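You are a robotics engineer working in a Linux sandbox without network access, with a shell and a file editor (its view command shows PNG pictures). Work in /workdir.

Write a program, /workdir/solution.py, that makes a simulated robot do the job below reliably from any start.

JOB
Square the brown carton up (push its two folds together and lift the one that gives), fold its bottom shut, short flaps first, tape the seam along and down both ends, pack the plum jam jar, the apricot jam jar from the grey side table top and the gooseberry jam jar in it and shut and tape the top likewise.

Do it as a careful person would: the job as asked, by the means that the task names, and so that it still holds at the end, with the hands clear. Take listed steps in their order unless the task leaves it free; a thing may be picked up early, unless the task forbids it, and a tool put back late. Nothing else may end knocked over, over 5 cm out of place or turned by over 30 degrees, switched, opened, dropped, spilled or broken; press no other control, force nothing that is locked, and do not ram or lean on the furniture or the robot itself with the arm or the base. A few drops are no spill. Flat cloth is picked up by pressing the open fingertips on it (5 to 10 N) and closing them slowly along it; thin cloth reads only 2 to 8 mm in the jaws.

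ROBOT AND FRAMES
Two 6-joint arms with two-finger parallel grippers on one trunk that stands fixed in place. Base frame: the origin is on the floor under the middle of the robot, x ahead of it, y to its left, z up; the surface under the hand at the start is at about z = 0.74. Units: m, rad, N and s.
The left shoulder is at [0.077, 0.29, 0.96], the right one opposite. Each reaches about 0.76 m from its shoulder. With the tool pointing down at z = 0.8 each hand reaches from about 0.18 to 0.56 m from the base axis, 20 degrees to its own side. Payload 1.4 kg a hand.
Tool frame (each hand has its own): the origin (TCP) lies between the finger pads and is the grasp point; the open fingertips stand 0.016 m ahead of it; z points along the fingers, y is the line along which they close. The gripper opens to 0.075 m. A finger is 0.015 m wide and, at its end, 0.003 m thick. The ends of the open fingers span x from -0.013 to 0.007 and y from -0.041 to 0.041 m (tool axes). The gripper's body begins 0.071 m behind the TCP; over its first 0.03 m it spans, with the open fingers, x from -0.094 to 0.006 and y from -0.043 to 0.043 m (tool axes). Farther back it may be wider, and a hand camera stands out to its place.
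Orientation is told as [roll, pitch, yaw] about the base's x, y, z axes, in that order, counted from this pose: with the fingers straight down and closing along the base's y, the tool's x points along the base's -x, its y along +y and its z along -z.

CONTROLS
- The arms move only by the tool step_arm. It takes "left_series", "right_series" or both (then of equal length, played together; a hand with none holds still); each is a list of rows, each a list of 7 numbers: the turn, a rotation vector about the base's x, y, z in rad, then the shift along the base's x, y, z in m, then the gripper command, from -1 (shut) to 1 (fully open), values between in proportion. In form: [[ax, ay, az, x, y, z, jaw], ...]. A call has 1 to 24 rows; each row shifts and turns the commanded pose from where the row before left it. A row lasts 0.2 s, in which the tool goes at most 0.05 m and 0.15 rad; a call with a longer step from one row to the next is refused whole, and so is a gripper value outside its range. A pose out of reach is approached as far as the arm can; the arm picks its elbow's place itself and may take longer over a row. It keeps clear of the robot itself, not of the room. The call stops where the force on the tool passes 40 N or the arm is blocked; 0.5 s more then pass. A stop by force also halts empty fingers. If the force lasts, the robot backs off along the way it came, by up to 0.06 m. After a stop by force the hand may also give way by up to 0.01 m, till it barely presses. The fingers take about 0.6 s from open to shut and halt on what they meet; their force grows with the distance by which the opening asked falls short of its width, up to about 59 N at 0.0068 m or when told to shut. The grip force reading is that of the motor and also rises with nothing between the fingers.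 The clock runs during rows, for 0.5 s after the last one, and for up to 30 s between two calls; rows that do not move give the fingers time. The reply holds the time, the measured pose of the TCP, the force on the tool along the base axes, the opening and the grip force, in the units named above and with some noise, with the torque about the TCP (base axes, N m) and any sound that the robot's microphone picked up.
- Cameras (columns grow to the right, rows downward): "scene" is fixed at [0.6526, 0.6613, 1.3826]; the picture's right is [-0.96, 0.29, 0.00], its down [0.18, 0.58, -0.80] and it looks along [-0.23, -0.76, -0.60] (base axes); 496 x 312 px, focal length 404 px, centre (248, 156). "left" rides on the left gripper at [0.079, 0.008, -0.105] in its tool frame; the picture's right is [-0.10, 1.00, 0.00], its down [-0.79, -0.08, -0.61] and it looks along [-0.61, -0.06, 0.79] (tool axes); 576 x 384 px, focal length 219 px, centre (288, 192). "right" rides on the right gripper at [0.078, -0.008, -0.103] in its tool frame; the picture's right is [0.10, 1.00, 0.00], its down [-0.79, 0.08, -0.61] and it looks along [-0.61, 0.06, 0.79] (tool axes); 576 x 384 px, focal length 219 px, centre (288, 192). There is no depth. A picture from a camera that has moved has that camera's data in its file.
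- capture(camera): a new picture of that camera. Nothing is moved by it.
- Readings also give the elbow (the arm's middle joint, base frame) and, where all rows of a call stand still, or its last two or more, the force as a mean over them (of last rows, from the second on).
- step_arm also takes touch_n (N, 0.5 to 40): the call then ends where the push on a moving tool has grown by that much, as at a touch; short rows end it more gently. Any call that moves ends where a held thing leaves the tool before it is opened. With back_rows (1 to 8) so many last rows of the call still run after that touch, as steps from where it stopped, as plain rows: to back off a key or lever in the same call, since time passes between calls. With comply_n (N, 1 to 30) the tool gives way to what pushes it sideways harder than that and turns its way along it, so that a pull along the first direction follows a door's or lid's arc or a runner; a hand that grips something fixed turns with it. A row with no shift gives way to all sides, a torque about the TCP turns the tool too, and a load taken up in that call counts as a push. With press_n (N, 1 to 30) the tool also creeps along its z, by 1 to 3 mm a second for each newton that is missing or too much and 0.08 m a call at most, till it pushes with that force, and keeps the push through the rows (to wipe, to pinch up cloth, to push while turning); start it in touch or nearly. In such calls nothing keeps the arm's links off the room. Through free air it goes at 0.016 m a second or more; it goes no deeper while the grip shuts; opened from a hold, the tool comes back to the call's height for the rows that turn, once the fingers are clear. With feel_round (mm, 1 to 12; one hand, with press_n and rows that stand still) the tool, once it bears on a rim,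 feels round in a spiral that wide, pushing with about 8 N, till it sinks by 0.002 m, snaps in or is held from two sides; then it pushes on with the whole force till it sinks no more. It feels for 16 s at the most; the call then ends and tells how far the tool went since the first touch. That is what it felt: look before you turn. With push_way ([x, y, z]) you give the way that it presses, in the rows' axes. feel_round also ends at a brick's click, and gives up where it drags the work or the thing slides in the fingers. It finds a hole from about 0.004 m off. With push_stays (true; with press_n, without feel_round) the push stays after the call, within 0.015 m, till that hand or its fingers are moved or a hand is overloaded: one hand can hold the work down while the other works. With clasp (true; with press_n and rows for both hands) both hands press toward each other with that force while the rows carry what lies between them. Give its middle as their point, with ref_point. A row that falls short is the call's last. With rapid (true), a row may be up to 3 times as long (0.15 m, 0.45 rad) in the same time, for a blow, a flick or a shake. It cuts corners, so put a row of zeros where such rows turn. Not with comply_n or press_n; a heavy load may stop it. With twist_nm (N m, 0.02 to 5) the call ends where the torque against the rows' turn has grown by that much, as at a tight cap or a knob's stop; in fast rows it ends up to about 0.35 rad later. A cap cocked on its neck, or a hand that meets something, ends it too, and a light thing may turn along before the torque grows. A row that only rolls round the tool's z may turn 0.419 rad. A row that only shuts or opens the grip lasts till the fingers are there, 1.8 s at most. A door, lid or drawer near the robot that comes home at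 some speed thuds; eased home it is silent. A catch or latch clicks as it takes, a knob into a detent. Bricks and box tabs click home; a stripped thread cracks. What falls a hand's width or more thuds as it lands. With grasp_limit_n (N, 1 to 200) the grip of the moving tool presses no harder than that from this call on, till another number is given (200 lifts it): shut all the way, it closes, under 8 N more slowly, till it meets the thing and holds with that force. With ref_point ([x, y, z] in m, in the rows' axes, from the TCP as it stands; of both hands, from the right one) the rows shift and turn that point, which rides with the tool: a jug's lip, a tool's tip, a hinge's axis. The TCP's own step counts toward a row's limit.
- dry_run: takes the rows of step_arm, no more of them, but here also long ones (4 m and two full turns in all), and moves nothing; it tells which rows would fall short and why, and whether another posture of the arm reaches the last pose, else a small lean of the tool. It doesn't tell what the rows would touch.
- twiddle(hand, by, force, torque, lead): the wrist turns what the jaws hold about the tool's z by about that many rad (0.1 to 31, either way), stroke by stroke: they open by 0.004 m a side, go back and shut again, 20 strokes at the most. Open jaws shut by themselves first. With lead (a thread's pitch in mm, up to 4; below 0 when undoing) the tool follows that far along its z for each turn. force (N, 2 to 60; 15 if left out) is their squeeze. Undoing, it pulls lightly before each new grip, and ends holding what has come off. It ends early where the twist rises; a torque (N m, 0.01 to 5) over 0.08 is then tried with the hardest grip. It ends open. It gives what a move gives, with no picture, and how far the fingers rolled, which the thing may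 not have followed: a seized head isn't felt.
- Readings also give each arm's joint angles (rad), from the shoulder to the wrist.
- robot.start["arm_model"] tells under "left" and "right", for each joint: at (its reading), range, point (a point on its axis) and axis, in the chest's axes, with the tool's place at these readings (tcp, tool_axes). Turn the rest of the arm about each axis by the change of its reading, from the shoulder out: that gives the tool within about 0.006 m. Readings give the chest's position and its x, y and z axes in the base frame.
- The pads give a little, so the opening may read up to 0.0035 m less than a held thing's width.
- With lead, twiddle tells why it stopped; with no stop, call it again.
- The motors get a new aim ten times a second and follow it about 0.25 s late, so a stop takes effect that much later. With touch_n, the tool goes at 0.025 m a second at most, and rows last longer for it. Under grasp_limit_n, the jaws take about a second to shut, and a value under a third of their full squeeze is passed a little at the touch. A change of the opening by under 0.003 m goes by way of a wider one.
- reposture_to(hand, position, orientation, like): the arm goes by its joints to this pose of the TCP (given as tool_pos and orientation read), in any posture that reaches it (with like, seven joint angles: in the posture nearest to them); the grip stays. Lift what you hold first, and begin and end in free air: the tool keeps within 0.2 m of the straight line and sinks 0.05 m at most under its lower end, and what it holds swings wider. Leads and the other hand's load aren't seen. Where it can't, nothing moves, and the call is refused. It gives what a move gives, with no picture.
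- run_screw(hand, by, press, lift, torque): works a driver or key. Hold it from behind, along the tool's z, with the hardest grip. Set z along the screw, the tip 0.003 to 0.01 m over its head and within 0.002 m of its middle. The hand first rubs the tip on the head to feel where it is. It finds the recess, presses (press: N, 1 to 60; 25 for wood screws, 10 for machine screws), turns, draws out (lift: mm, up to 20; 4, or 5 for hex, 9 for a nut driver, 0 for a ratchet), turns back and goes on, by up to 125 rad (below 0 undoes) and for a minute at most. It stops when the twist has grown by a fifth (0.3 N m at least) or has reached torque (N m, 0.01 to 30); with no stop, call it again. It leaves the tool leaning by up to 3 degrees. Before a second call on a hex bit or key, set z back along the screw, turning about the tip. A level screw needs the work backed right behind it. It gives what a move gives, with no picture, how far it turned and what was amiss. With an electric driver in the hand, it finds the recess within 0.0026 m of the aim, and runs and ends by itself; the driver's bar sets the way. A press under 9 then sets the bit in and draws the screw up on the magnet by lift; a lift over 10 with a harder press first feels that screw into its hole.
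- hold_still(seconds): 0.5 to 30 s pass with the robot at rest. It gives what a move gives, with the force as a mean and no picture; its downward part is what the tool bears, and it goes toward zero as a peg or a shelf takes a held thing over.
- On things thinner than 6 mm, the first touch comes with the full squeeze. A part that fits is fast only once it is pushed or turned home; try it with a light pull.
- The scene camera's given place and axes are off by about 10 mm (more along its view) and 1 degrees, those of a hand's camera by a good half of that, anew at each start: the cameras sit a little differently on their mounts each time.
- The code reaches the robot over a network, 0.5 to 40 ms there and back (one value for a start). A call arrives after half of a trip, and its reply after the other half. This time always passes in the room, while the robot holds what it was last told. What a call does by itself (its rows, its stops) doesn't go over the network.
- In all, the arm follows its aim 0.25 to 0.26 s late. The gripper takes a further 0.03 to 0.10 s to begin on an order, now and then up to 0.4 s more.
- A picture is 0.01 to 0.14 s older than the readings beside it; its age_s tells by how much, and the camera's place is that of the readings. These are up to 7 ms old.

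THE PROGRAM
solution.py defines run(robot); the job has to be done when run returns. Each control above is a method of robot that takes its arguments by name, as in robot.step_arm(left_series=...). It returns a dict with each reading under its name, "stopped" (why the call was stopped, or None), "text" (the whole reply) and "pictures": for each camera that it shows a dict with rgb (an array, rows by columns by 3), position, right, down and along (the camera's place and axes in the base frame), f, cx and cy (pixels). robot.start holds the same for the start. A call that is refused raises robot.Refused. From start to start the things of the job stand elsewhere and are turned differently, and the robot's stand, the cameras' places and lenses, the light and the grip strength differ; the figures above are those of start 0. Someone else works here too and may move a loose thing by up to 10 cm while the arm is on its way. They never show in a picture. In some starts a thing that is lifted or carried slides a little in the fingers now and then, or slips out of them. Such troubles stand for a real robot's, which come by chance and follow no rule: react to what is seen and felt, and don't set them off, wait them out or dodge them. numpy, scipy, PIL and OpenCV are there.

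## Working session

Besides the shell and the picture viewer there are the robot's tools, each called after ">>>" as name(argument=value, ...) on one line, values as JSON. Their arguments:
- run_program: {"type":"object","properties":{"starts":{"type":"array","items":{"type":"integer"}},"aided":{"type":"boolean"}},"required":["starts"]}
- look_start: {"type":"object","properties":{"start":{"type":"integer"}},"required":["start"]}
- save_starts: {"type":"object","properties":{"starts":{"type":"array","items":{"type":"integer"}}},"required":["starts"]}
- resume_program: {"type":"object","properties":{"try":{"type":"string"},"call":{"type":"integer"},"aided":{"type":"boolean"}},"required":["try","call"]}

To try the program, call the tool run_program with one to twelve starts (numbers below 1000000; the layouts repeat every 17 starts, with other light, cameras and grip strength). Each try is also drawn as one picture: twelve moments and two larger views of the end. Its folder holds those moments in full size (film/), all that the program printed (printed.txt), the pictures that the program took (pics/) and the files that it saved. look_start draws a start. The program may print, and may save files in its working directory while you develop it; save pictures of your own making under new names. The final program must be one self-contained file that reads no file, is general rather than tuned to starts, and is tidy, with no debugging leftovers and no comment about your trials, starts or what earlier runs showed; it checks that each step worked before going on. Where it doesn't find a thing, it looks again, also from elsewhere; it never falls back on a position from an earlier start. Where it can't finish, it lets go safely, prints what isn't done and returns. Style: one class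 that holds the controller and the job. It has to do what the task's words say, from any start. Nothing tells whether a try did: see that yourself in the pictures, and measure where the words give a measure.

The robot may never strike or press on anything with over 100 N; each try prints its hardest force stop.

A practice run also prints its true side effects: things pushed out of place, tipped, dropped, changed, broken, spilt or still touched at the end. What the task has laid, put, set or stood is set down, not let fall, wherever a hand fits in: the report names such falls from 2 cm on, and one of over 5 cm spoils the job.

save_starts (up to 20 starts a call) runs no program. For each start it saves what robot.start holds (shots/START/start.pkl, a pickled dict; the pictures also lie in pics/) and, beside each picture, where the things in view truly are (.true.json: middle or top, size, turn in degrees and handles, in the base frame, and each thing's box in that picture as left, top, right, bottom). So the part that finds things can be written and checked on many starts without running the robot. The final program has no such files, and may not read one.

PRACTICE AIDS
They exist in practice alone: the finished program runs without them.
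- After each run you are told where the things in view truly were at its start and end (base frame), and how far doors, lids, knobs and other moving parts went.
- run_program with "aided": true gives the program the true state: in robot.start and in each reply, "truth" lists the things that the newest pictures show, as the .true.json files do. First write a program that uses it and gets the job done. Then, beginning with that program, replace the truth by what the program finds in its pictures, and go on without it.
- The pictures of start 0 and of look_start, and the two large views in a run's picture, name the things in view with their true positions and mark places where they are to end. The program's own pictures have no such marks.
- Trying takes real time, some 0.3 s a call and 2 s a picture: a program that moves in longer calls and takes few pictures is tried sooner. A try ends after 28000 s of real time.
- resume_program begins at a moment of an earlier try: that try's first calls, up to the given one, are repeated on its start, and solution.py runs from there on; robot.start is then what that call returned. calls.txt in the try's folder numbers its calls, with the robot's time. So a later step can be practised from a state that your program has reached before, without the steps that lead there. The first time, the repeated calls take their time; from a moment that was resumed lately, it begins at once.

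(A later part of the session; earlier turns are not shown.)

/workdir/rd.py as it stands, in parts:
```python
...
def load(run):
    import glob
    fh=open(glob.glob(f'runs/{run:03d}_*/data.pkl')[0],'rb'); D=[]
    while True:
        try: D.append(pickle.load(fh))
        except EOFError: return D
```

```bash
cd /workdir; cat src/c_motion.py
```

```text
class Unfinished(Exception):
    """A step of the job could not be done."""


class CartonPacker:
    """Squares, tapes, packs and shuts the carton with two soft arms, their cameras and a tape gun."""

    def __init__(self, robot):
        self.robot = robot
        self.reply = robot.start
        self.random = np.random.default_rng(0)
        self.errors = {h: ERROR_MEAN.copy() for h in HANDS}
        self.sent = {h: self.read_pose(h) for h in HANDS}
        self.aim = {h: self.joints(h) for h in HANDS}
        self.jaw = {h: 1.0 for h in HANDS}
        self.slack = {h: np.zeros(6) for h in HANDS}
        self.trim = {h: np.zeros(6) for h in HANDS}
        self.push = {h: np.zeros(3) for h in HANDS}
        self.held = {h: None for h in HANDS}
        self.mount = {}
        for h in HANDS:
            (p, R), view = self.read_pose(h), self.raw_view(robot.start, h)
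            self.mount[h] = R.T @ (view['place'] - p), R.T @ view['axes']
        self.obstacles = {}
        self.origin, self.axes, self.opening, self.flaps = None, None, FLAT, {}

    # ------------------------------------------------------------ readings

    def read_pose(self, hand):
        R = Rotation.from_euler('xyz', self.reply[hand + '_orientation']).as_matrix() @ np.diag([-1.0, 1, -1])
        return np.array(self.reply[hand + '_tool_pos'], float), R

    def joints(self, hand):
        return solve_arm(hand, *self.read_pose(hand))

    def pose(self, hand):
        return true_pose(hand, self.joints(hand), self.errors[hand])

    def aimed(self, hand):
        return true_pose(hand, self.aim[hand], self.errors[hand])

    def posture(self, hand, p, R):
        return readings_for(hand, p, R, self.errors[hand])

    def width(self, hand):
        return self.reply[hand + '_width']

    def working_point(self, hand):
        return (self.held[hand] or {}).get('point', TIP)

    def load_torque(self, hand, q):
        held = self.held[hand]
        return joint_torque(hand, q, held['weight'] * UP, held['middle']) if held else np.zeros(6)

    def exerted(self, hand, point=None):
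        """The force that the hand exerts at a point, from how far its joints give."""
        q, point = self.joints(hand), self.working_point(hand) if point is None else point
        give = solve_arm(hand, *self.sent[hand]) - q - self.slack[hand] * FRICTION - self.load_torque(hand, q) / STIFFNESS
        levers = np.array([joint_torque(hand, q, axis, point) for axis in np.eye(3)]).T
        noise = STIFFNESS * FRICTION
        return np.linalg.lstsq(levers / noise[:, None], give * STIFFNESS / noise, rcond=None)[0]

    # ------------------------------------------------------------ moving

    def command(self, hand, q, push):
        """The pose to ask for so that the soft joints come to q, given friction, load and push."""
        torque = joint_torque(hand, q, push, self.working_point(hand)) + self.load_torque(hand, q)
        q = q + self.slack[hand] * FRICTION + self.trim[hand] + torque / STIFFNESS
        return chain(hand, np.clip(q, LIMITS[:, 0] + 0.002, LIMITS[:, 1] - 0.002))[:2]

    def play(self, tracks, jaws=None, pushes=None, **options):
        """Take the hands through postures, one a row. Returns why a call was cut short, or None."""
        count = len(next(iter(tracks.values())))
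        rows, poses = {h: [] for h in tracks}, {h: [self.sent[h]] for h in tracks}
        start = dict(self.push)
        self.jaw.update(jaws or {})
        self.push.update(pushes or {})
        for i in range(count):
            goals = {}
            for h, track in tracks.items():
                step = track[i] - self.aim[h]
                self.aim[h] = track[i]
                self.slack[h] = np.clip(self.slack[h] + step / 0.002, -1, 1)
                self.trim[h] = self.trim[h] * np.exp(-np.abs(step) / 0.15)
                p, R = self.command(h, track[i], start[h] + (self.push[h] - start[h]) * (i + 1) / count)
                goals[h] = rotvec(R @ poses[h][-1][1].T), p - poses[h][-1][0]
            parts = int(max(max(np.linalg.norm(a) / 0.148, np.linalg.norm(d) / 0.049) for a, d in goals.values())) + 1
            for h, (a, d) in goals.items():
                for _ in range(parts):
                    rows[h].append([float(x) for x in (*a / parts, *d / parts, self.jaw[h])])
                    poses[h].append((poses[h][-1][0] + d / parts, turn(a / parts) @ poses[h][-1][1]))
        total = len(next(iter(rows.values())))
        for first in range(0, total, 24):
            self.reply = self.robot.step_arm(**{h + '_series': rows[h][first:first + 24] for h in tracks}, **options)
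            why = self.reply['stopped'] or ('out of reach' if 'out of reach' in self.reply['text'] else None)
            for h in tracks:
                self.sent[h] = poses[h][min(first + 24, total)]
                if why:
                    self.sent[h], self.aim[h] = self.read_pose(h), self.joints(h)
                    self.slack[h], self.trim[h], self.push[h] = np.zeros(6), np.zeros(6), np.zeros(3)
            if why:
                return why
        return None

    def go(self, step=0.02, swing=0.1, jaws=None, pushes=None, rest=0, **paths):
        """Move one hand or both along straight pieces through their lists of poses (p, R)."""
        tracks = {h: [] for h in paths}
        now = {h: self.aimed(h) for h in paths}
        for poses in zip(*paths.values()):
            legs = {h: (p - now[h][0], rotvec(R @ now[h][1].T)) for h, (p, R) in zip(paths, poses)}
            count = int(max(max(np.linalg.norm(d) / step, np.linalg.norm(a) / swing) for d, a in legs.values())) + 1
            share = np.arange(1, count + 1)[:, None] / count
            for (h, (d, a)), pose in zip(legs.items(), poses):
                tracks[h] += list(self.posture(h, now[h][0] + share * d, turn(share * a) @ now[h][1]))
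                now[h] = pose
        for h, track in tracks.items():
            if joint_margin(np.array(track)).min() < -0.05:
                raise Unfinished(f'the {h} arm does not reach that far')
            track += track[-1:] * rest
        return self.play(tracks, jaws, pushes)

    def shift(self, hand, by, **options):
        p, R = self.aimed(hand)
        return self.go(**{hand: [(p + by, R)]}, **options)

    def stay(self, rows=1, jaws=None, pushes=None, **options):
        hands = list({**(jaws or {}), **(pushes or {})}) or HANDS
        return self.play({h: [self.aim[h]] * rows for h in hands}, jaws, pushes, **options)

    def settle(self, *hands, within=0.001, tries=4):
        """Work off what the joints' friction leaves of the way."""
        for _ in range(tries):
            late = [h for h in hands if np.linalg.norm(self.pose(h)[0] - self.aimed(h)[0]) > within]
            if not late:
                return
            for h in late:
                miss = self.aim[h] - self.joints(h)
                way = np.where(np.abs(miss) > 0.001, np.sign(miss), 0)
                onward = way * self.slack[h] > 0.9
                self.trim[h] = np.clip(self.trim[h] + np.where(onward, miss, 0.3 * miss), -0.05, 0.05)
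                self.slack[h] = np.where(way == 0, self.slack[h], way)
            self.play({h: [self.aim[h]] for h in late})

    # ------------------------------------------------------------ keeping clear

    def balls(self, hand, q, width=None):
        """Centres and radii of balls round the forearm, the hand and what it holds."""
        width = self.width(hand) if width is None else width
        p, R = true_pose(hand, q, self.errors[hand])
        points = chain(hand, q + self.errors[hand][:6])[2]
        shape = hand_balls(hand, width)
        shape = np.vstack([[(-0.003, s * (width / 2 + 0.002), 0.007, 0.009) for s in (-1, 1)], shape])
        if self.held[hand]:
            shape = np.vstack([shape, self.held[hand]['balls']])
        elbow, knuckle, wrist = (points[..., i, None, :] for i in (2, 3, 4))
        arm = [elbow + np.linspace(0, 1, 6)[:, None] * (knuckle - elbow), (knuckle + wrist) / 2]
        centres = np.concatenate([p[..., None, :] + shape[:, :3] @ np.swapaxes(R, -1, -2)] + arm, -2)
        return centres, np.r_[shape[:, 3], [0.04] * 6, 0.045]

    def carton_distance(self, P):
        Q = (P - self.origin) @ self.axes
        return np.minimum.reduce([box_distance((Q - origin) @ axes, low, high)
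                                  for origin, axes, low, high in carton_panels(self.opening, self.flaps).values()])

    def gaps(self, hand, q, width=None, ignore=(), other=None, tips=True):
        """The free room round the arm at each posture, by obstacle."""
        P, radii = self.balls(hand, q, width)
        if not tips:
            P, radii = P[..., 2:, :], radii[2:]
        trunk = [box_distance(P, vec(-0.06, -0.415, 0.82), vec(0.165, 0.415, 0.86))]
        trunk += [post_distance(P, shoulder(h), 0.06, 1.0) for h in HANDS]
        room = {'table': P[..., 2] - TABLE, 'trunk': np.minimum.reduce(trunk) - 0.02}
        room.update({name: distance(P) for name, distance in self.obstacles.items() if name not in ignore})
        if self.origin is not None and 'carton' not in ignore:
            room['carton'] = self.carton_distance(P)
        if 'arm' not in ignore:
            centres, sizes = self.balls(OTHER[hand], self.aim[OTHER[hand]] if other is None else other)
            square = np.sum(P * P, -1)[..., None] - 2 * P @ np.swapaxes(centres, -1, -2) + np.sum(centres ** 2, -1)[..., None, :]
            room['arm'] = (np.sqrt(np.maximum(square, 0)) - sizes).min(-1) - 0.02
        return {name: (distance - radii).min(-1) for name, distance in room.items()}

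    def room(self, hand, q, **options):
        return np.minimum.reduce(list(self.gaps(hand, q, **options).values()))

    def route(self, hand, goal, width, ignore=()):
        """Postures that lead to the goal through free air, or None."""
        start = self.aim[hand]
        ends = self.gaps(hand, np.array([start, goal]), width, ignore)

        def free(a, b):
            q = np.linspace(a, b, int(np.abs(b - a).max() / 0.04) + 2)
            near = [np.abs(q - end).max(1) * 0.05 - 0.002 for end in (start, goal)]
            return all((gap >= np.minimum(0.025, np.minimum(ends[name][0] + near[0], ends[name][1] + near[1]))).all()
                       for name, gap in self.gaps(hand, q, width, ignore).items())

        if free(start, goal):
            return [goal]
        trees = [[(start, [])], [(goal, [goal])]]
        for attempt in range(500):
            side, spread = attempt % 2, min(0.15 + attempt / 300, 0.8)
            base = trees[side][self.random.integers(len(trees[side]))][0]
            p, R = true_pose(hand, base, self.errors[hand])
            toward = true_pose(hand, (goal, start)[side], self.errors[hand])
            share = self.random.uniform(0, 0.6)
            p = p + share * (toward[0] - p) + spread * (self.random.normal(size=3) * 0.12 + 0.2 * UP)
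            q = base + share * ((goal, start)[side] - base) + spread * 0.4 * self.random.normal(size=6)
            q = self.posture(hand, p, true_pose(hand, q, self.errors[hand])[1])
            if joint_margin(q) < 0.03:
                continue
            links = [next((n for n in sorted(tree, key=lambda n: np.abs(n[0] - q).max())[:2] if free(n[0], q)), None)
                     for tree in trees]
            if links[0] and links[1]:
                return links[0][1] + [q] + links[1][1]
            if links[0]:
                trees[0].append((q, links[0][1] + [q]))
            if links[1]:
                trees[1].append((q, [q] + links[1][1]))
        return None

    def travel(self, hand, p, R, jaw=None, ignore=(), pace=0.1):
        """Bring a hand to a pose through free air."""
        jaw = self.jaw[hand] if jaw is None else jaw
        width = self.width(hand) if self.held[hand] else max(self.width(hand), (jaw + 1) * 0.0375)
        stops = self.route(hand, self.posture(hand, p, R), width, ignore)
        if stops is None:
            raise Unfinished(f'the {hand} arm finds no free way')
        track = []
        for a, b in zip([self.aim[hand]] + stops, stops):
            track += list(np.linspace(a, b, int(np.abs(b - a).max() / pace) + 2)[1:])
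        if len(track) > 2:
            track[-1:] = [0.35 * track[-2] + 0.65 * track[-1], 0.1 * track[-2] + 0.9 * track[-1], track[-1]]
        why = self.play({hand: track}, {hand: jaw})
        if why:
            raise Unfinished(f'the {hand} arm was stopped on its way: {why}')

    def choose(self, hand, p, R, cost, width=0.0, enough=0.02, **options):
        """Of candidates (rows), each a series of poses (columns), the one with most reach and room at least cost."""
        q = self.posture(hand, p, np.broadcast_to(R, p.shape + (3,)))
        margin = joint_margin(q).min(1)
        score = 2 * np.minimum(margin, 0.3) - cost
        order = [i for i in np.argsort(-score) if margin[i] > 0.03]
        best = (-np.inf, None)
        for first in range(0, len(order), 100):
            batch = np.array(order[first:first + 100])
            if score[batch[0]] + 1 < best[0]:
                break
            room = self.room(hand, q[batch], width=width, **options).min(1)
            total = np.where(room > 0, score[batch] + np.minimum(room / enough, 1), -np.inf)
            best = max(best, (total.max(), batch[total.argmax()]), key=lambda b: b[0])
        return best[1]

    def park(self, hand):
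        self.travel(hand, vec(0.27, -0.42 * SIDE[hand], 0.99), frame(-UP, x=-X))

    # ------------------------------------------------------------ looking

    @staticmethod
    def raw_view(reply, name):
        picture = reply['pictures'][name]
        left, _, right = np.linalg.svd(np.column_stack([picture[k] for k in ('right', 'down', 'along')]))
        return {'name': name, 'rgb': np.asarray(picture['rgb']), 'place': np.array(picture['position'], float),
                'axes': left @ right, 'f': picture['f'], 'centre': vec(picture['cx'], picture['cy'])}

    def placed(self, view, errors):
        """The view with its camera where it truly is, given its arm's errors."""
        p, R = true_pose(view['name'], view['q'], errors)
        place, axes = self.mount[view['name']]
        return {**view, 'place': p + R @ (place + errors[6:9]), 'axes': R @ turn(errors[9:12]) @ axes,
                'f': view['lens'] * (1 + errors[22])}

    def look(self, name):
        if name in HANDS:
            self.play({name: [self.aim[name]]})
        view = self.raw_view(self.robot.capture(camera=name), name)
        colour = cv2.GaussianBlur(view['rgb'].astype(np.float32), (0, 0), 0.5)
        view.update(warm=colour[..., 0] - colour[..., 2], grey=colour.mean(2))
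        if name not in HANDS:
            return view
        place, axes = self.mount[name]
        R = view['axes'] @ axes.T
        view.update(q=solve_arm(name, view['place'] - R @ place, R), width=self.width(name), lens=view['f'])
        return self.placed(view, self.errors[name])

    def viewpoints(self, hand, target, distances, count=3000, steep=0.5):
        """Tool poses, in reach and in free air, from which the hand's camera has the target in its clear half."""
        draw = self.random.uniform
        R = leaning(draw(-np.pi, np.pi, count), 1.4 * np.sqrt(draw(0, 1, count)), draw(-np.pi, np.pi, count))
        sight = spin(R, unit(np.stack([draw(-0.35, -0.15, count), draw(-0.3, 0.3, count), np.ones(count)], 1)))
        p = target - sight * draw(*distances, count)[:, None] - R @ self.mount[hand][0]
        q = self.posture(hand, p, R)
        good = np.nonzero((joint_margin(q) > 0.12) & (sight[:, 2] < -steep))[0][:count // 12]
        good = good[self.room(hand, q[good], width=0.075) > 0.03]
        return p[good], R[good], q[good]

    def flat_edges(self, view, origin, axes, reach):
        """Marks of the flat carton that show in a view: their numbers, where they show and their normals."""
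        points, outward, slot = flat_marks()
        pixels, normals = edge_normals(view, origin + points @ axes.T, np.cross(UP, outward) @ axes.T, outward @ axes.T)
        found, drop = steepest_drop(view['warm'], pixels, normals, reach)
        inside, outside = sample(view['warm'], found - 2 * normals), sample(view['grey'], found + 3.5 * normals)
        good = in_sight(view, pixels) & (drop > 0.12 * inside) & (inside > 35) & np.where(slot, reach < 4, outside > 70)
        return np.nonzero(good)[0], (found - 0.55 * normals)[good], normals[good]

    def calibrate(self, views, reaches=(24, 12, 6, 3, 2)):
        """Fit both arms' errors and the flat carton's place to views of the carton and of the fingertips."""
        points = flat_marks()[0]
        tips = {h: fingertip_pixels([v for v in views if v['name'] == h]) for h in HANDS}
        apexes = np.array([(0.006, -0.0391, 0.016), (0.006, 0.0391, 0.016)])
        mean, spread = np.r_[ERROR_MEAN, ERROR_MEAN, 0, 0, 0], np.r_[ERROR_SPREAD, ERROR_SPREAD, 0.03, 0.03, 0.1]

        def unpack(z):
            x = mean + z * spread
            return {'left': x[:23], 'right': x[23:46]}, self.origin + np.r_[x[46:48], 0], turn(x[48] * UP) @ self.axes

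        def misses(z, marks):
            errors, origin, axes = unpack(z)
            return [np.sum((project(self.placed(v, errors[v['name']]), origin + points[i] @ axes.T) - at) * n, 1)
                    for v, (i, at, n) in zip(views, marks)]

        def residuals(z, marks, scale):
            errors, parts = unpack(z)[0], [z, 0.35 * softened(np.concatenate(misses(z, marks)), scale)]
            for h in HANDS:
                view = self.placed(next(v for v in views if v['name'] == h), errors[h])
                p, R = true_pose(h, view['q'], errors[h])
                if tips[h] is not None:
                    parts.append((project(view, p + apexes @ R.T) - tips[h]).ravel() / 0.3)
            return np.concatenate(parts)

        z = np.zeros(len(mean))
        for reach in reaches:
            errors, origin, axes = unpack(z)
            marks = [self.flat_edges(self.placed(v, errors[v['name']]), origin, axes, reach) for v in views]
            z = least_squares(residuals, z, args=(marks, max(0.5, reach / 6)), max_nfev=6).x
        agreeing = [np.sum(np.abs(m) < 1) for m in misses(z, marks)]
        self.errors, self.origin, self.axes = unpack(z)
        return agreeing

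    def survey(self, hand, count):
        """Views of the flat carton from postures as unlike as can be."""
        p, R, q = self.viewpoints(hand, self.origin - 0.07 * self.axes[:, 0], (0.22, 0.36), count=6000)
        taken = [self.aim[hand]]
        for _ in range(count):
            taken.append(q[np.linalg.norm((q[:, None] - taken) * (2, 2, 2, 1.5, 1.5, 0.7), axis=2).min(1).argmax()])
        views = []
        for goal in sorted(taken[1:], key=lambda g: g[5]):
            self.travel(hand, *true_pose(hand, goal, self.errors[hand]), jaw=1.0)
            views.append(self.look(hand))
        return views

    def refit_flat(self, views, reaches=(20, 10, 5, 3, 2)):
        """Fit the flat carton's place to new views. Returns how many marks agree."""
        points = flat_marks()[0]

        def placed(x):
            return self.origin + np.r_[x[:2], 0], turn(x[2] * UP) @ self.axes

        def misses(x, marks):
            origin, axes = placed(x)
            return np.concatenate([np.sum((project(v, origin + points[i] @ axes.T) - at) * n, 1)
                                   for v, (i, at, n) in zip(views, marks)])

        x = np.zeros(3)
        for reach in reaches:
            marks = [self.flat_edges(v, *placed(x), reach) for v in views]
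            x = least_squares(lambda x: np.r_[softened(misses(x, marks), max(0.7, reach / 5)), x / (0.03, 0.03, 0.2)],
                              x, x_scale=(1, 1, 6)).x
        agreeing = np.sum(np.abs(misses(x, marks)) < 1.5)
        self.origin, self.axes = placed(x)
        return agreeing

    def look_at(self, hand, target, distances=(0.2, 0.3), steep=0.6):
        """A view of a target from the handiest place."""
        p, R, q = self.viewpoints(hand, target, distances, steep=steep)
        i = np.linalg.norm(q - self.aim[hand], axis=1).argmin()
        self.travel(hand, p[i], R[i])
        return self.look(hand)

    def drag_flat(self, by, angle, hand='right'):
        """Slide and turn the flat carton under two open fingertips."""
        middle = self.origin + self.axes @ vec(-0.07, 0, 0.013)
        R = leaning(*grid([0.0], [0.0], np.arange(-3.1, 3.1, 0.1)))
        turns = np.array([np.eye(3)] * 2 + [turn(angle * UP)])
        series = turns @ R[:, None]
        p = middle + np.array([0.035 * UP, 0 * UP, by]) - series @ TIP
        i = self.choose(hand, p, series, 0.3 * np.abs(R[:, :, 1] @ self.axes[:, 1]), width=0.075, tips=False)
        self.travel(hand, p[i, 0], series[i, 0], jaw=1.0)
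        self.go(**{hand: [(p[i, 1], series[i, 1])]}, step=0.006)
        self.stay(2, pushes={hand: -4 * UP}); self.show(hand)
        self.stay(2, pushes={hand: -4 * UP + 2.5 * unit(by)})
        self.go(**{hand: [(p[i, 2], series[i, 2])]}, step=0.006, swing=0.04, rest=1); self.show(hand)
        self.shift(hand, 0.04 * UP, step=0.012, pushes={hand: np.zeros(3)})
        self.origin = middle + by + turn(angle * UP) @ (self.origin - middle)
        self.axes = turn(angle * UP) @ self.axes
```

```bash
cd /workdir; cat src/d_carton.py dev.py solution.py
```

```text
    # ------------------------------------------------------------ squaring and turning the carton

    def at(self, *local):
        return self.origin + self.axes @ vec(*local)

    def square_up(self, slide=0.0, hold=20):
        """Hold the lower layer by its flap, lift the free fold and push it toward the other one till past square."""
        u, v = self.axes[:, 0], self.axes[:, 1]
        azimuth, tilt, roll = grid(bearing(v) + np.arange(-0.5, 0.51, 0.05), np.arange(0.5, 1.2, 0.05), (-np.pi / 2, np.pi / 2))
        R = leaning(azimuth, tilt, roll)
        edge = self.at(-0.02, -0.114, 0.0115) - 0.01 * np.abs(R[:, :, 0] @ v)[:, None] * v - R @ TIP
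        pin = edge[:, None] + np.array([0.03 * UP - 0.008 * v, -0.008 * v, 0.002 * v, 0.005 * v - 0.007 * UP])
        i = self.choose('left', pin[:, :3], R[:, None], np.abs(azimuth - bearing(v)) + np.abs(tilt - 0.9),
                        tips=False, ignore=['carton', 'arm'], enough=0.003)
        if i is None:
            raise Unfinished('the lower flap is out of reach')
        pin = [(p, R[i]) for p in pin[i]]

        angles = np.radians([2, 6, 12, 20, 30, 45, 60, 75, 90, 105, 120, 137])
        radii = np.interp(angles, np.radians([20, 60]), [0.138, 0.125])
        arc = np.stack([-LONG / 2 - radii * np.cos(angles) - CARD * np.sin(angles), 0 * angles,
                        CARD + radii * np.sin(angles) - CARD * np.cos(angles)], 1)
        slides = -slide * np.interp(angles, np.radians([45, 105]), [0, 1])
        arc = np.vstack([(-0.249, 0, 0.035), (-0.249, 0, 0.003), (-0.238, 0, 0.003), (arc + slides[:, None] * X)[1:]])
        azimuth, tilt, roll, across = grid(bearing(u) + np.arange(-0.6, 0.61, 0.1), np.arange(0.3, 1.0, 0.05),
                                           (-np.pi / 2, np.pi / 2), np.arange(-0.07, -0.025, 0.01))
        R = leaning(azimuth, tilt, roll)
        tip = TIP - np.sign(R[:, 2, 1, None]) * Y * 0.0315
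        offset = across[:, None] * v - 0.01 * np.abs(R[:, :, 0] @ u)[:, None] * u - spin(R, tip)
        hook = self.origin + arc @ self.axes.T + offset[:, None]
        cost = 0.5 * np.abs(azimuth - bearing(u)) + np.abs(tilt - 0.6) + 10 * np.abs(across + 0.06)
        i = self.choose('right', hook, R[:, None], cost, width=0.06, tips=False, ignore=['carton'], enough=0.015,
                        other=self.posture('left', pin[-1][0] + np.r_[0, 0, slides][:, None] * u, pin[-1][1]))
        if i is None:
            raise Unfinished('the free fold is out of reach')
        hook = [(p, R[i]) for p in hook[i]]
        self.travel('right', *hook[0], jaw=0.6)
        self.travel('left', *pin[0], jaw=-1.0)
        self.go(left=pin[1:2], right=hook[1:2], step=0.008)
        self.settle(*HANDS, within=0.0007)
        self.go(left=pin[2:], step=0.002)
        self.stay(3, pushes={'left': -6 * UP}); self.show(*HANDS)
        self.go(right=hook[2:3], step=0.003)
        self.stay(3, pushes={'right': 3 * u}); self.show(*HANDS)
        self.go(right=hook[3:5], step=0.004); self.show(*HANDS)
        self.go(right=hook[5:8], step=0.006, pushes={'right': 1.5 * u}); self.show(*HANDS); self.look('scene'); self.state()
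        if slide:
            self.stay(1, pushes={'left': -6 * UP - 3.5 * u})
        self.go(right=hook[8:12], left=[(pin[-1][0] + by * u, pin[-1][1]) for by in slides[6:10]], step=0.008)
        self.go(right=hook[12:], left=[self.aimed('left')] * 2, step=0.01, pushes={'left': -6 * UP - u}); self.show(*HANDS); self.look('scene'); self.state()
        self.robot.hold_still(seconds=hold)
        self.go(right=hook[-2:9:-1], step=0.015, pushes={'right': np.zeros(3)})
        self.shift('right', -0.03 * u + 0.02 * UP)
        self.shift('left', -0.03 * v + 0.02 * UP, step=0.008, pushes={'left': np.zeros(3)})
        self.origin, self.opening = self.origin - slide * u, np.pi / 2
import glob,pickle,os,sys,time,json
open('/workdir/all.py','w').write(''.join(open(_f).read() for _f in sorted(glob.glob('/workdir/src/*.py'))))
exec(compile(open('/workdir/all.py').read(),'/workdir/all.py','exec'))
np.set_printoptions(precision=4,suppress=True,linewidth=170)
def f(v,d=0): return '('+','.join('%.*f'%(d,x+0.) for x in np.round(v,d))+')'
class Spy:
    def __init__(s,robot): s._r=robot; s.start=robot.start; s.Refused=robot.Refused; s.n=0; s.T={}; s.seen=[]; s.note(robot.start)
    def note(s,r):
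        if r.get('truth'): s.seen=[t['name'].replace('brown carton ','') for t in r['truth']]; s.T.update(zip(s.seen,r['truth']))
    def __getattr__(s,k):
        def call(**kw):
            r=getattr(s._r,k)(**kw); s.n+=1; s.note(r)
            for l in r['text'].split('\n'):
                if 'out of reach' in l or 'sound' in l or 'heard' in l: print('   [%d] %s'%(s.n,l[:200]))
            if r.get('stopped'): print('   [%d] STOP %s'%(s.n,r['stopped'][:160]))
            return r
        return call
class Dev(CartonPacker):
    def __init__(s,robot):
        spy=Spy(robot); t=robot.start['t']
        if t>0:
            for fn in sorted(glob.glob('/workdir/runs/*/ck_*_%.1f.pkl'%t),reverse=True):
                d,n,T,rp=pickle.load(open(fn,'rb'))
                if np.abs(np.array(rp['right_tool_pos']+rp['left_tool_pos'])-(list(robot.start['right_tool_pos'])+list(robot.start['left_tool_pos']))).max()<0.0015: break
            else: raise RuntimeError('no checkpoint')
            s.__dict__.update(d); s.robot=spy; spy.n=n; spy.T={**T,**spy.T}; s.reply=robot.start; s.obstacles={}; s.rebuild()
        else: super().__init__(spy)
    def play(s,tracks,*a,**k):
        why=super().play(tracks,*a,**k)
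        if why:
            for h in tracks: print('      gaps',h,{n:int(g*1000) for n,g in s.gaps(h,s.joints(h),other=s.joints(OTHER[h])).items() if g<0.05},f(s.joints(h),2))
        return why
    def rebuild(s): s.truth_obstacles()
    def ck(s,name):
        s.stay(1)
        d={k:v for k,v in s.__dict__.items() if k not in ('robot','reply','obstacles')}
        pickle.dump((d,s.robot.n,s.robot.T,{k:list(s.reply[k]) for k in ('right_tool_pos','left_tool_pos')}),open('ck_%d_%.1f.pkl'%(s.robot.n,s.reply['t']),'wb')); print('CK',name,'call',s.robot.n)
    def truth_obstacles(s):
        T=s.robot.T
        for n,t in T.items():
            if 'jar' in n: s.obstacles[n]=lambda P,c=np.array(t['centre']):post_distance(P,c,0.026,c[2]+0.031)
        if 'red tape gun' in T and not any(s.held.values()):
            t=T['red tape gun']
            def gun(P,c=vec(*t['centre'][:2],.74),M=turn(UP*np.radians(t['yaw']))):
                Q=(P-c)@M; return np.minimum.reduce([post_distance(Q,vec(0.035,0.007),0.055,0.058),box_distance(Q,vec(-0.153,-0.03,0),vec(0,-0.006,0.048)),box_distance(Q,vec(0.08,-0.062,0),vec(0.154,-0.02,0.056))])
            s.obstacles['gun']=gun
        if 'carton leaflet' in T:
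            t=T['carton leaflet']
            def leaf(P,c=vec(*t['centre'][:2],.74),M=turn(UP*np.radians(t['yaw']))):
                Q=(P-c)@M; return np.maximum.reduce([np.abs(Q[...,0])-0.21,Q[...,2]-0.265,-(Q[...,1]+0.0965)*0.855+Q[...,2]*0.519])
            s.obstacles['leaflet']=leaf
    def truth_flat(s):
        t=s.robot.T['inside']; u=heading(np.radians(t['yaw']+180)); v=np.cross(u,UP)
        return vec(*t['top'][:2],.74)+0.042*v,np.column_stack([u,v,UP])
    def loc(s,p): return (p-s.origin)@s.axes
    def show(s,*hands,pt=None):
        o='[%d]'%s.robot.n; pt0=pt
        for h in hands:
            pt=s.working_point(h) if pt0 is None else pt0
            p,R=s.pose(h); a,Ra=s.aimed(h)
            o+=' |%s tip%s e%s r%.0f F%s w%.1f'%(h[0],f(s.loc(p+R@pt)*1000,1),f((p+R@pt-a-Ra@pt)@s.axes*1000,1),np.linalg.norm(rotvec(R@Ra.T))*57.3,f(s.exerted(h,pt)@s.axes,1),s.width(h)*1000)
        print(o)
    def state(s):
        T=s.robot.T; o=' '.join('%s%s:%d'%(n[0],n.split()[1][0],T[n]['now']) for n in sorted(s.robot.seen) if 'now' in T[n])
        t=T.get('brown carton',{}); print('    ',o,'| F',f(s.loc(np.array(t.get('centre',(0,0,0))))*1000),t.get('yaw'),t.get('tilt'),'' if 'brown carton' in s.robot.seen else 'old')
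    def begin(s):
        s.truth_obstacles(); s.origin,s.axes=s.truth_flat(); t0=time.time(); views=[]
        s.obstacles['air']=lambda P:P[...,2]-0.8
        s.park('left')
        for h in ('right','left'):
            views+=s.survey(h,8); s.park(h)
        del s.obstacles['air']; t1=time.time(); o,a=s.truth_flat()
        n=s.calibrate(views); print('calib',f(n),'time %.0f %.0f'%(t1-t0,time.time()-t1),'shift',f((s.origin-o)*1000,1),f(rotvec(s.axes@a.T)*1000))
        for h in HANDS: print(h,f(s.errors[h]*1000))
        s.gauge=(s.axes@a.T,s.origin-s.axes@a.T@o)
    def cal(s,p): return s.gauge[0]@np.array(p,float)+s.gauge[1]
    def truth_carton(s):
        """Carton pose, opening and flaps from the newest true state."""
        T=s.robot.T; names=[n for n in s.robot.seen if n.endswith(('flap','wall')) or n=='brown carton']
        key=lambda n:'front' if n=='brown carton' else n.split()[0] if n.endswith('wall') else tuple(n.split()[:2])
        for n in names:
            if n.endswith('flap'): s.flaps[key(n)]=np.radians(T[n]['now'])
            if n.endswith('wall'): s.opening=np.radians(180-T[n]['now'] if 'back' in n else T[n]['now'])
        P=carton_panels(s.opening,s.flaps); a=[];b=[]
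        for n in names:
            o,A,lo,hi=P[key(n)]; a.append(o+A@(lo+hi)/2); b.append(s.cal(T[n]['centre']))
        a,b=np.array(a),np.array(b); U,S,V=np.linalg.svd((b-b.mean(0)).T@(a-a.mean(0))); M=U@np.diag([1,1,-np.linalg.det(U@V)])@V
        o=b.mean(0)-M@a.mean(0); print('     truth',len(a),'res %.1f'%(np.abs(a@M.T+o-b).max()*1000),'moved',f((o-s.origin)*1000),f(rotvec(M@s.axes.T)*57.3,1),'open %.1f'%np.degrees(s.opening),' '.join('%s%s:%d'%(k[0][0],k[1][0],np.degrees(x)) for k,x in s.flaps.items() if abs(x)>0.03))
        s.origin,s.axes=o,M
    def truth_gun(s):
        t=s.robot.T['red tape gun']; return vec(*t['centre']),turn(UP*np.radians(t['yaw']))
    def gunstate(s):
        t=s.robot.T['red tape gun']; print('     gun',f(np.array(t['centre'])*1000),t['yaw'],t['tilt'],t.get('handles'),'' if 'red tape gun' in s.robot.seen else 'old')
    def give(s,h):
        return (solve_arm(h,*s.sent[h])-s.joints(h))
import sys; sys.path.insert(0,'/workdir')
from dev import *
def run(robot):
    s=Dev(robot); o,a=s.truth_flat(); s.gauge=(s.axes@a.T,s.origin-s.axes@a.T@o); u,v=s.axes[:,0],s.axes[:,1]
    s.square_up(slide=0.07); s.look('scene'); s.truth_carton(); s.park('left'); s.ck('squared')
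```

```bash
cd /workdir; ls runs | tail -5; cat runs/032*/printed.txt; ls runs/032*/ runs/032*/film; cat runs/021*/printed.txt | head -40
```

```text
028_start2
029_start2
030_start2
031_start2
032_start2
[66] |l tip(-21.2,-110.5,6.2) e(-1.2,-1.5,1.8) r0 F(0.7,4.0,-11.6) w0.0 |r tip(-228.2,-71.0,21.7) e(0.8,-0.9,1.0) r0 F(-1.0,0.2,1.2) w60.1
[68] |l tip(-20.8,-110.5,6.2) e(-0.9,-1.4,1.7) r1 F(0.7,4.0,-11.7) w0.0 |r tip(-214.0,-68.7,22.5) e(4.0,1.4,1.7) r1 F(1.6,0.2,1.2) w60.2
[69] |l tip(-20.8,-110.4,6.3) e(-0.8,-1.3,1.8) r1 F(0.7,4.0,-11.7) w0.0 |r tip(-207.7,-66.8,50.3) e(8.1,3.4,3.7) r2 F(0.5,0.1,1.3) w60.1
[70] |l tip(-20.8,-110.4,6.3) e(-0.8,-1.3,1.8) r1 F(0.7,4.0,-11.7) w0.0 |r tip(-167.9,-68.7,113.7) e(6.8,1.5,2.9) r2 F(-0.6,0.2,0.5) w60.1
     bb:0 bt:0 bw:178 fb:0 ft:0 lb:0 lt:0 lw:2 rb:0 rt:0 rw:2 | F (9,2,2) -103.0 0 old
[74] |l tip(-84.5,-107.6,6.6) e(5.4,1.5,2.1) r2 F(-1.9,1.8,-9.9) w0.0 |r tip(-54.4,-69.3,114.4) e(6.9,0.9,4.4) r2 F(0.1,0.1,0.0) w60.1
     bb:0 bt:0 bw:178 fb:0 ft:0 lb:0 lt:0 lw:2 rb:0 rt:0 rw:2 | F (9,2,2) -103.0 0 old
     truth 11 res 1.3 moved (10,25,0) (0.0,0.1,8.2) open 2.0 
CK squared call 83
runs/032_start2/:
calls.txt
ck_83_180.1.pkl
film
film.png
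pics
printed.txt
solution.py

runs/032_start2/film:
00_98s.png
01_118s.png
02_125s.png
03_125s.png
04_132s.png
05_141s.png
06_141s.png
07_147s.png
08_168s.png
09_168s.png
10_173s.png
11_180s.png
   [81] right hand out of reach, approached as far as the arm can: row 6 (row 6: the arm would meet the robot's body; short by 0.007 m and 0.0 rad)
   [82] right hand out of reach, approached as far as the arm can: row 1 (row 1: the arm would meet the robot's body; short by 0.007 m and 0.0 rad)
[82] |r tip(-255.3,-37.1,9.3) e(0.0,0.0,0.0) r0 F(0.0,0.0,0.0) w60.0
[83] |r tip(-241.9,-38.1,6.1) e(-8.6,-1.0,-3.1) r2 F(1.7,-0.5,1.1) w60.1
[84] |r tip(-241.5,-38.2,15.2) e(-8.9,-1.2,-3.8) r2 F(2.0,-0.4,0.5) w60.1
     bb:0 bt:0 bw:174 fb:0 ft:0 lb:0 lw:5 rb:0 rt:0 rw:5 | F (-6,12,2) -136.0 0 
[86] |r tip(-239.8,-37.9,29.3) e(-9.5,-0.9,-4.2) r2 F(1.5,-0.5,1.9) w60.1
     bb:0 bt:0 bw:168 fb:0 ft:0 lb:0 lw:11 rb:0 rt:0 rw:11 | F (-6,12,2) -136.0 0 
[88] |r tip(-236.7,-40.2,46.1) e(-11.8,-3.1,-6.2) r3 F(1.4,-0.2,3.4) w60.2
     bb:0 bt:0 bw:163 fb:0 ft:0 lb:0 lw:16 rb:0 rt:0 rw:16 | F (-6,12,10) -135.0 4 
[90] |r tip(-226.4,-38.6,67.6) e(-11.7,-1.6,-6.8) r3 F(1.7,-0.5,3.1) w60.2
     bb:0 bt:0 bw:152 fb:0 ft:0 lb:0 lw:27 rb:0 rt:0 rw:27 | F (-5,12,5) -135.0 2 
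[92] |r tip(-202.4,-37.9,97.7) e(-10.0,-0.9,-5.6) r3 F(2.0,-0.6,1.8) w60.2
     bb:0 bt:0 bw:135 fb:0 ft:0 lb:0 lt:0 lw:44 rb:0 rt:0 rw:44 | F (-4,12,2) -135.0 0 
CK 45 call 94
[95] |r tip(-220.9,-38.1,69.7) e(-6.3,-1.1,-4.7) r2 F(0.1,-0.2,4.0) w60.2
     bb:0 bt:0 bw:149 fb:0 ft:0 lb:0 lw:30 rb:0 rt:0 rw:30 | F (-4,12,2) -135.0 0 
[97] |r tip(-230.6,-38.0,50.2) e(-5.6,-0.9,-2.1) r2 F(0.4,-0.2,2.8) w60.2
     bb:0 bt:0 bw:158 fb:0 ft:0 lb:0 lw:21 rb:0 rt:0 rw:21 | F (-4,12,2) -135.0 0 
[99] |r tip(-237.5,-37.5,24.8) e(-6.2,-0.5,-3.8) r2 F(0.0,-0.2,3.5) w60.1
     bb:0 bt:0 bw:168 fb:0 ft:0 lb:0 lw:11 rb:0 rt:0 rw:11 | F (-4,12,2) -135.0 0 
```

```bash
cd /workdir; ls shots/2 shots/2/pics; python3 -c "
import json
d=json.load(open('shots/2/pics/000_scene.true.json'))
for t in d if isinstance(d,list) else d.get('things',d): print(t)
"
```

```text
shots/2:
pics
start.pkl

shots/2/pics:
000_left.json
000_left.png
000_left.true.json
000_right.json
000_right.png
000_right.true.json
000_scene.json
000_scene.png
000_scene.true.json
{'name': 'plum jam jar', 'centre': [0.383, 0.275, 0.771], 'size': [0.051, 0.051, 0.062], 'yaw': 109.0, 'tilt': 0, 'foot_top_z': [0.74, 0.802], 'box': [181, 110, 195, 121]}
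{'name': 'brown carton inside', 'top': [0.395, 0.121, 0.813], 'size': [0.188, 0.128], 'yaw': -103.0}
{'name': 'apricot jam jar', 'centre': [0.593, 0.385, 0.771], 'size': [0.051, 0.051, 0.062], 'yaw': 123.0, 'tilt': 0, 'foot_top_z': [0.74, 0.802], 'box': [240, 69, 259, 98]}
{'name': 'gooseberry jam jar', 'centre': [0.34, 0.402, 0.771], 'size': [0.051, 0.051, 0.062], 'yaw': 23.0, 'tilt': 0, 'foot_top_z': [0.74, 0.802]}
{'name': 'brown carton back bottom flap', 'centre': [0.323, -0.006, 0.751], 'handles': [[0.289, -0.032, 0.751]], 'moves': 'turns', 'axis': [-0.23, -0.97, 0.0], 'pivot': [0.358, -0.014, 0.751], 'now': 0.0, 'shut_open': [90.0, 0.0], 'box': [173, 186, 214, 270]}
{'name': 'brown carton right bottom flap', 'centre': [0.32, -0.036, 0.744], 'handles': [[0.298, -0.009, 0.743]], 'moves': 'turns', 'axis': [0.23, 0.97, -0.03], 'pivot': [0.355, -0.045, 0.744], 'now': -0.0, 'shut_open': [90.0, 0.0], 'box': [177, 265, 214, 271]}
{'name': 'brown carton back wall', 'centre': [0.404, -0.025, 0.751], 'moves': 'turns', 'axis': [-0.97, 0.23, 0.0], 'pivot': [0.382, -0.123, 0.749], 'now': 178.0, 'shut_open': [90.0, 0.0], 'box': [207, 180, 269, 267]}
{'name': 'brown carton right wall', 'centre': [0.398, -0.055, 0.744], 'moves': 'turns', 'axis': [-0.97, 0.23, 0.0], 'pivot': [0.414, 0.014, 0.743], 'now': 2.0, 'shut_open': [90.0, 0.0], 'box': [216, 261, 266, 268]}
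{'name': 'brown carton front bottom flap', 'centre': [0.355, 0.13, 0.742], 'handles': [[0.335, 0.168, 0.742]], 'moves': 'turns', 'axis': [0.23, 0.97, 0.0], 'pivot': [0.389, 0.122, 0.742], 'now': 0.0, 'shut_open': [90.0, 0.0], 'box': [173, 157, 207, 189]}
{'name': 'brown carton left bottom flap', 'centre': [0.365, 0.158, 0.748], 'handles': [[0.334, 0.143, 0.749]], 'moves': 'turns', 'axis': [-0.23, -0.97, 0.03], 'pivot': [0.4, 0.15, 0.748], 'now': 0.0, 'shut_open': [90.0, 0.0], 'box': [175, 144, 209, 188]}
{'name': 'brown carton back top flap', 'centre': [0.486, -0.044, 0.751], 'handles': [[0.513, -0.051, 0.751]], 'moves': 'turns', 'axis': [0.23, 0.97, 0.0], 'pivot': [0.451, -0.036, 0.751], 'now': 0.0, 'shut_open': [90.0, 0.0], 'box': [253, 178, 306, 258]}
{'name': 'brown carton right top flap', 'centre': [0.475, -0.073, 0.744], 'handles': [[0.502, -0.079, 0.744]], 'moves': 'turns', 'axis': [-0.23, -0.97, 0.03], 'pivot': [0.441, -0.065, 0.744], 'now': -0.0, 'shut_open': [90.0, 0.0], 'box': [269, 255, 299, 260]}
{'name': 'brown carton left wall', 'centre': [0.443, 0.14, 0.748], 'moves': 'turns', 'axis': [-0.97, 0.23, 0.0], 'pivot': [0.427, 0.072, 0.749], 'now': 2.0, 'shut_open': [90.0, 0.0], 'box': [205, 140, 251, 184]}
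{'name': 'brown carton front top flap', 'centre': [0.518, 0.092, 0.742], 'handles': [[0.544, 0.086, 0.742]], 'moves': 'turns', 'axis': [-0.23, -0.97, 0.0], 'pivot': [0.483, 0.1, 0.742], 'now': 0.0, 'shut_open': [90.0, 0.0], 'box': [253, 139, 284, 181]}
{'name': 'brown carton left top flap', 'centre': [0.521, 0.122, 0.748], 'handles': [[0.548, 0.116, 0.748]], 'moves': 'turns', 'axis': [0.23, 0.97, -0.03], 'pivot': [0.486, 0.13, 0.748], 'now': 0.0, 'shut_open': [90.0, 0.0], 'box': [243, 138, 283, 180]}
{'name': 'red tape gun', 'centre': [0.439, -0.239, 0.769], 'size': [0.307, 0.125, 0.058], 'yaw': 8.0, 'tilt': 0, 'foot_top_z': [0.74, 0.798], 'handles': [[0.349, -0.27, 0.769]], 'box': [271, 252, 400, 312]}
```

```bash
cd /workdir; cat lay.py | head -60; ls v | head -50
```

```text
from model import *
import glob
def truth(s):
    T={}
    for c in ('left','right','scene'):
        for t in json.load(open(f'shots/{s}/pics/000_{c}.true.json'))['things']: T[t['name'].replace('brown carton ','')]=t
    return T
if __name__=='__main__':
  ims=[]
  for s in range(17):
    T=truth(s); im=np.full((330,360,3),255,np.uint8); S=260
    def px(p): return (int(190-p[1]*S),int(290-p[0]*S))
    def rect(c,yaw,lo,hi,col,t=1):
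        R=rot(UP,np.radians(yaw))[:2,:2]; cv2.polylines(im,[np.array([px(np.array(c[:2])+R@A(a,b)) for a,b in (lo,(hi[0],lo[1]),hi,(lo[0],hi[1]))])],True,col,t,cv2.LINE_AA)
    rect((0,0),0,(-0.06,-0.415),(0.165,0.415),(0,0,0))
    for y in (-.3,.3): cv2.circle(im,px((0.06,y)),int(0.5*S),(200,200,200),1); cv2.circle(im,px((0.06,y)),int(0.06*S),(0,0,0),1)
    t=T['inside']; a=t['yaw']+180; v=A(np.sin(np.radians(a)),-np.cos(np.radians(a))); F=A(*t['top'][:2])+0.042*v
    rect(F,a,(-0.24,-0.118),(0.1,0.118),(160,100,0)); rect(F,a,(-0.1,-0.048),(0.1,0.048),(160,100,0))
    if 'carton leaflet' in T:
        l=T['carton leaflet']; rect(l['centre'],l['yaw']+180,(-0.21,-0.0965),(0.21,0.0965),(0,0,255)); rect(l['centre'],l['yaw']+180,(-0.44,-0.12),(0.9,0.48),(0,160,0))
    if 'red tape gun' in T:
        g=T['red tape gun']; rect(g['centre'],g['yaw'],(-0.153,-0.029),(0,-0.007),(255,0,0)); rect(g['centre'],g['yaw'],(0.08,-0.062),(0.154,-0.02),(255,0,0)); cv2.circle(im,px(A(*g['centre'][:2])+rot(UP,np.radians(g['yaw']))[:2,:2]@A(0.035,0.007)),int(.055*S),(255,0,0),1)
    for n,col in (('plum',(128,0,128)),('apricot',(255,140,0)),('gooseberry',(0,160,0))):
        if n+' jam jar' in T: cv2.circle(im,px(T[n+' jam jar']['centre']),7,col,-1)
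    cv2.putText(im,str(s),(3,20),0,0.7,(0,0,0),2); ims.append(im)
    print(s,'F',f(F,3),'a',a,'gun',T.get('red tape gun',{}).get('centre'),T.get('red tape gun',{}).get('yaw'),'leaf',T.get('carton leaflet',{}).get('centre'),T.get('carton leaflet',{}).get('yaw'))
  save(ims,5)
a.png
a40.png
all_scene.png
b.png
cal.pkl
fit_0left.png
fit_0right.png
fit_8left.png
fit_8right.png
fits.pkl
m.png
s0_left.png
s0_right.png
s0_scene.png
```

View /workdir/runs/032_start2/film.png

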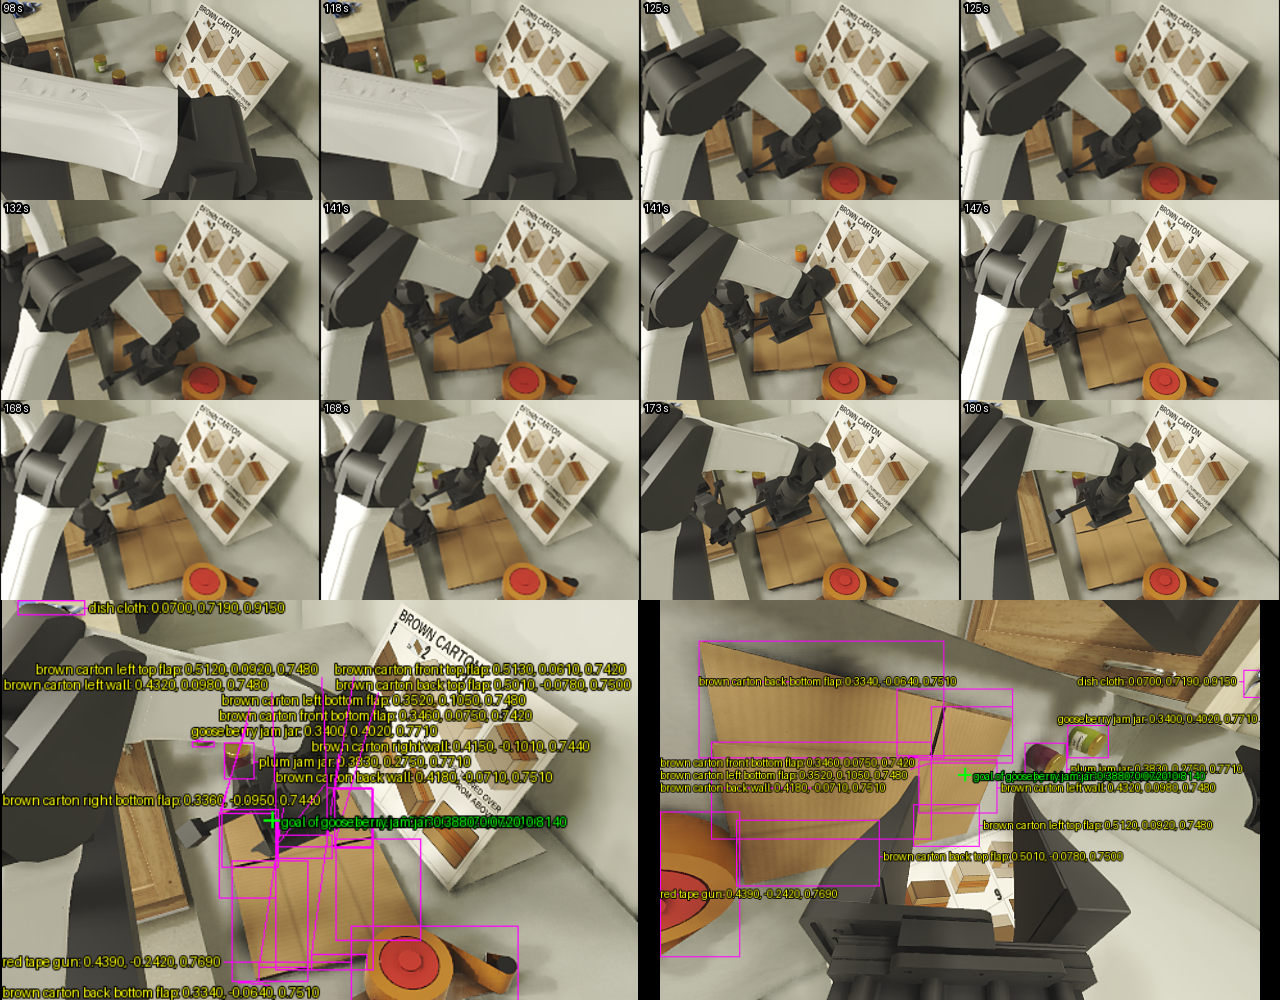

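```bash
cd /workdir; python3 lay.py; ls pics; python3 - <<'E'
import cv2
im=cv2.imread('/workdir/runs/032_start2/film/11_180s.png'); print(im.shape)
E
ls runs/024_start2/pics | head -50
```

```text
0 F (0.425,-0.120) a 45.0 gun [0.247, -0.416, 0.769] -40.0 leaf [0.632, -0.392, 0.873] -135.0
1 F (0.440,-0.167) a 47.0 gun [0.233, -0.456, 0.769] -39.0 leaf [0.632, -0.462, 0.873] -135.0
2 F (0.436,0.112) a 77.0 gun [0.439, -0.239, 0.769] 8.0 leaf None None
3 F (0.428,-0.301) a 45.0 gun [0.237, -0.617, 0.769] -39.0 leaf [0.597, -0.568, 0.873] -135.0
4 F (0.370,-0.051) a 48.0 gun [0.198, -0.443, 0.769] -40.0 leaf [0.54, -0.363, 0.873] -136.0
5 F (0.315,-0.321) a 47.0 gun [0.11, -0.567, 0.769] -39.0 leaf [0.508, -0.559, 0.873] -134.0
6 F (0.257,-0.168) a 47.0 gun [0.116, -0.524, 0.769] -40.0 leaf [0.445, -0.421, 0.873] -133.0
7 F (0.357,-0.159) a 45.0 gun [0.166, -0.475, 0.769] -39.0 leaf [0.526, -0.427, 0.873] -135.0
8 F (0.428,-0.230) a 45.0 gun [0.237, -0.546, 0.769] -39.0 leaf [0.597, -0.498, 0.873] -135.0
9 F (0.463,-0.195) a 45.0 gun [0.272, -0.511, 0.769] -39.0 leaf [0.632, -0.462, 0.873] -135.0
10 F (0.428,-0.301) a 45.0 gun [0.237, -0.617, 0.769] -39.0 leaf [0.597, -0.568, 0.873] -135.0
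11 F (0.444,-0.139) a 22.0 gun [0.257, -0.435, 0.769] -45.0 leaf [0.67, -0.292, 0.873] -131.0
12 F (0.334,-0.173) a 32.0 gun [0.127, -0.445, 0.769] -39.0 leaf [0.529, -0.408, 0.873] -134.0
13 F (0.412,-0.287) a 27.0 gun [0.221, -0.568, 0.769] -31.0 leaf [0.597, -0.568, 0.873] -135.0
14 F (0.428,-0.230) a 45.0 gun [0.237, -0.546, 0.769] -39.0 leaf [0.597, -0.498, 0.873] -135.0
15 F (0.428,-0.142) a 39.0 gun [0.139, -0.442, 0.769] -50.0 leaf [0.526, -0.427, 0.873] -135.0
16 F (0.416,-0.264) a 39.0 gun [0.32, -0.722, 0.769] -40.0 leaf [0.563, -0.512, 0.873] -131.0
(400, 640, 3)
000_left.json
000_left.png
000_right.json
000_right.png
000_scene.json
000_scene.png
006_right.json
006_right.png
010_right.json
010_right.png
013_right.json
013_right.png
017_right.json
017_right.png
021_right.json
021_right.png
026_right.json
026_right.png
030_right.json
030_right.png
033_right.json
033_right.png
040_left.json
040_left.png
044_left.json
044_left.png
047_left.json
047_left.png
052_left.json
052_left.png
056_left.json
056_left.png
060_left.json
060_left.png
064_left.json
064_left.png
068_left.json
068_left.png
076_right.json
076_right.png
085_right.json
085_right.png
089_right.json
089_right.png
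090_scene.json
090_scene.png
092_scene.json
092_scene.png
095_scene.json
095_scene.png
```

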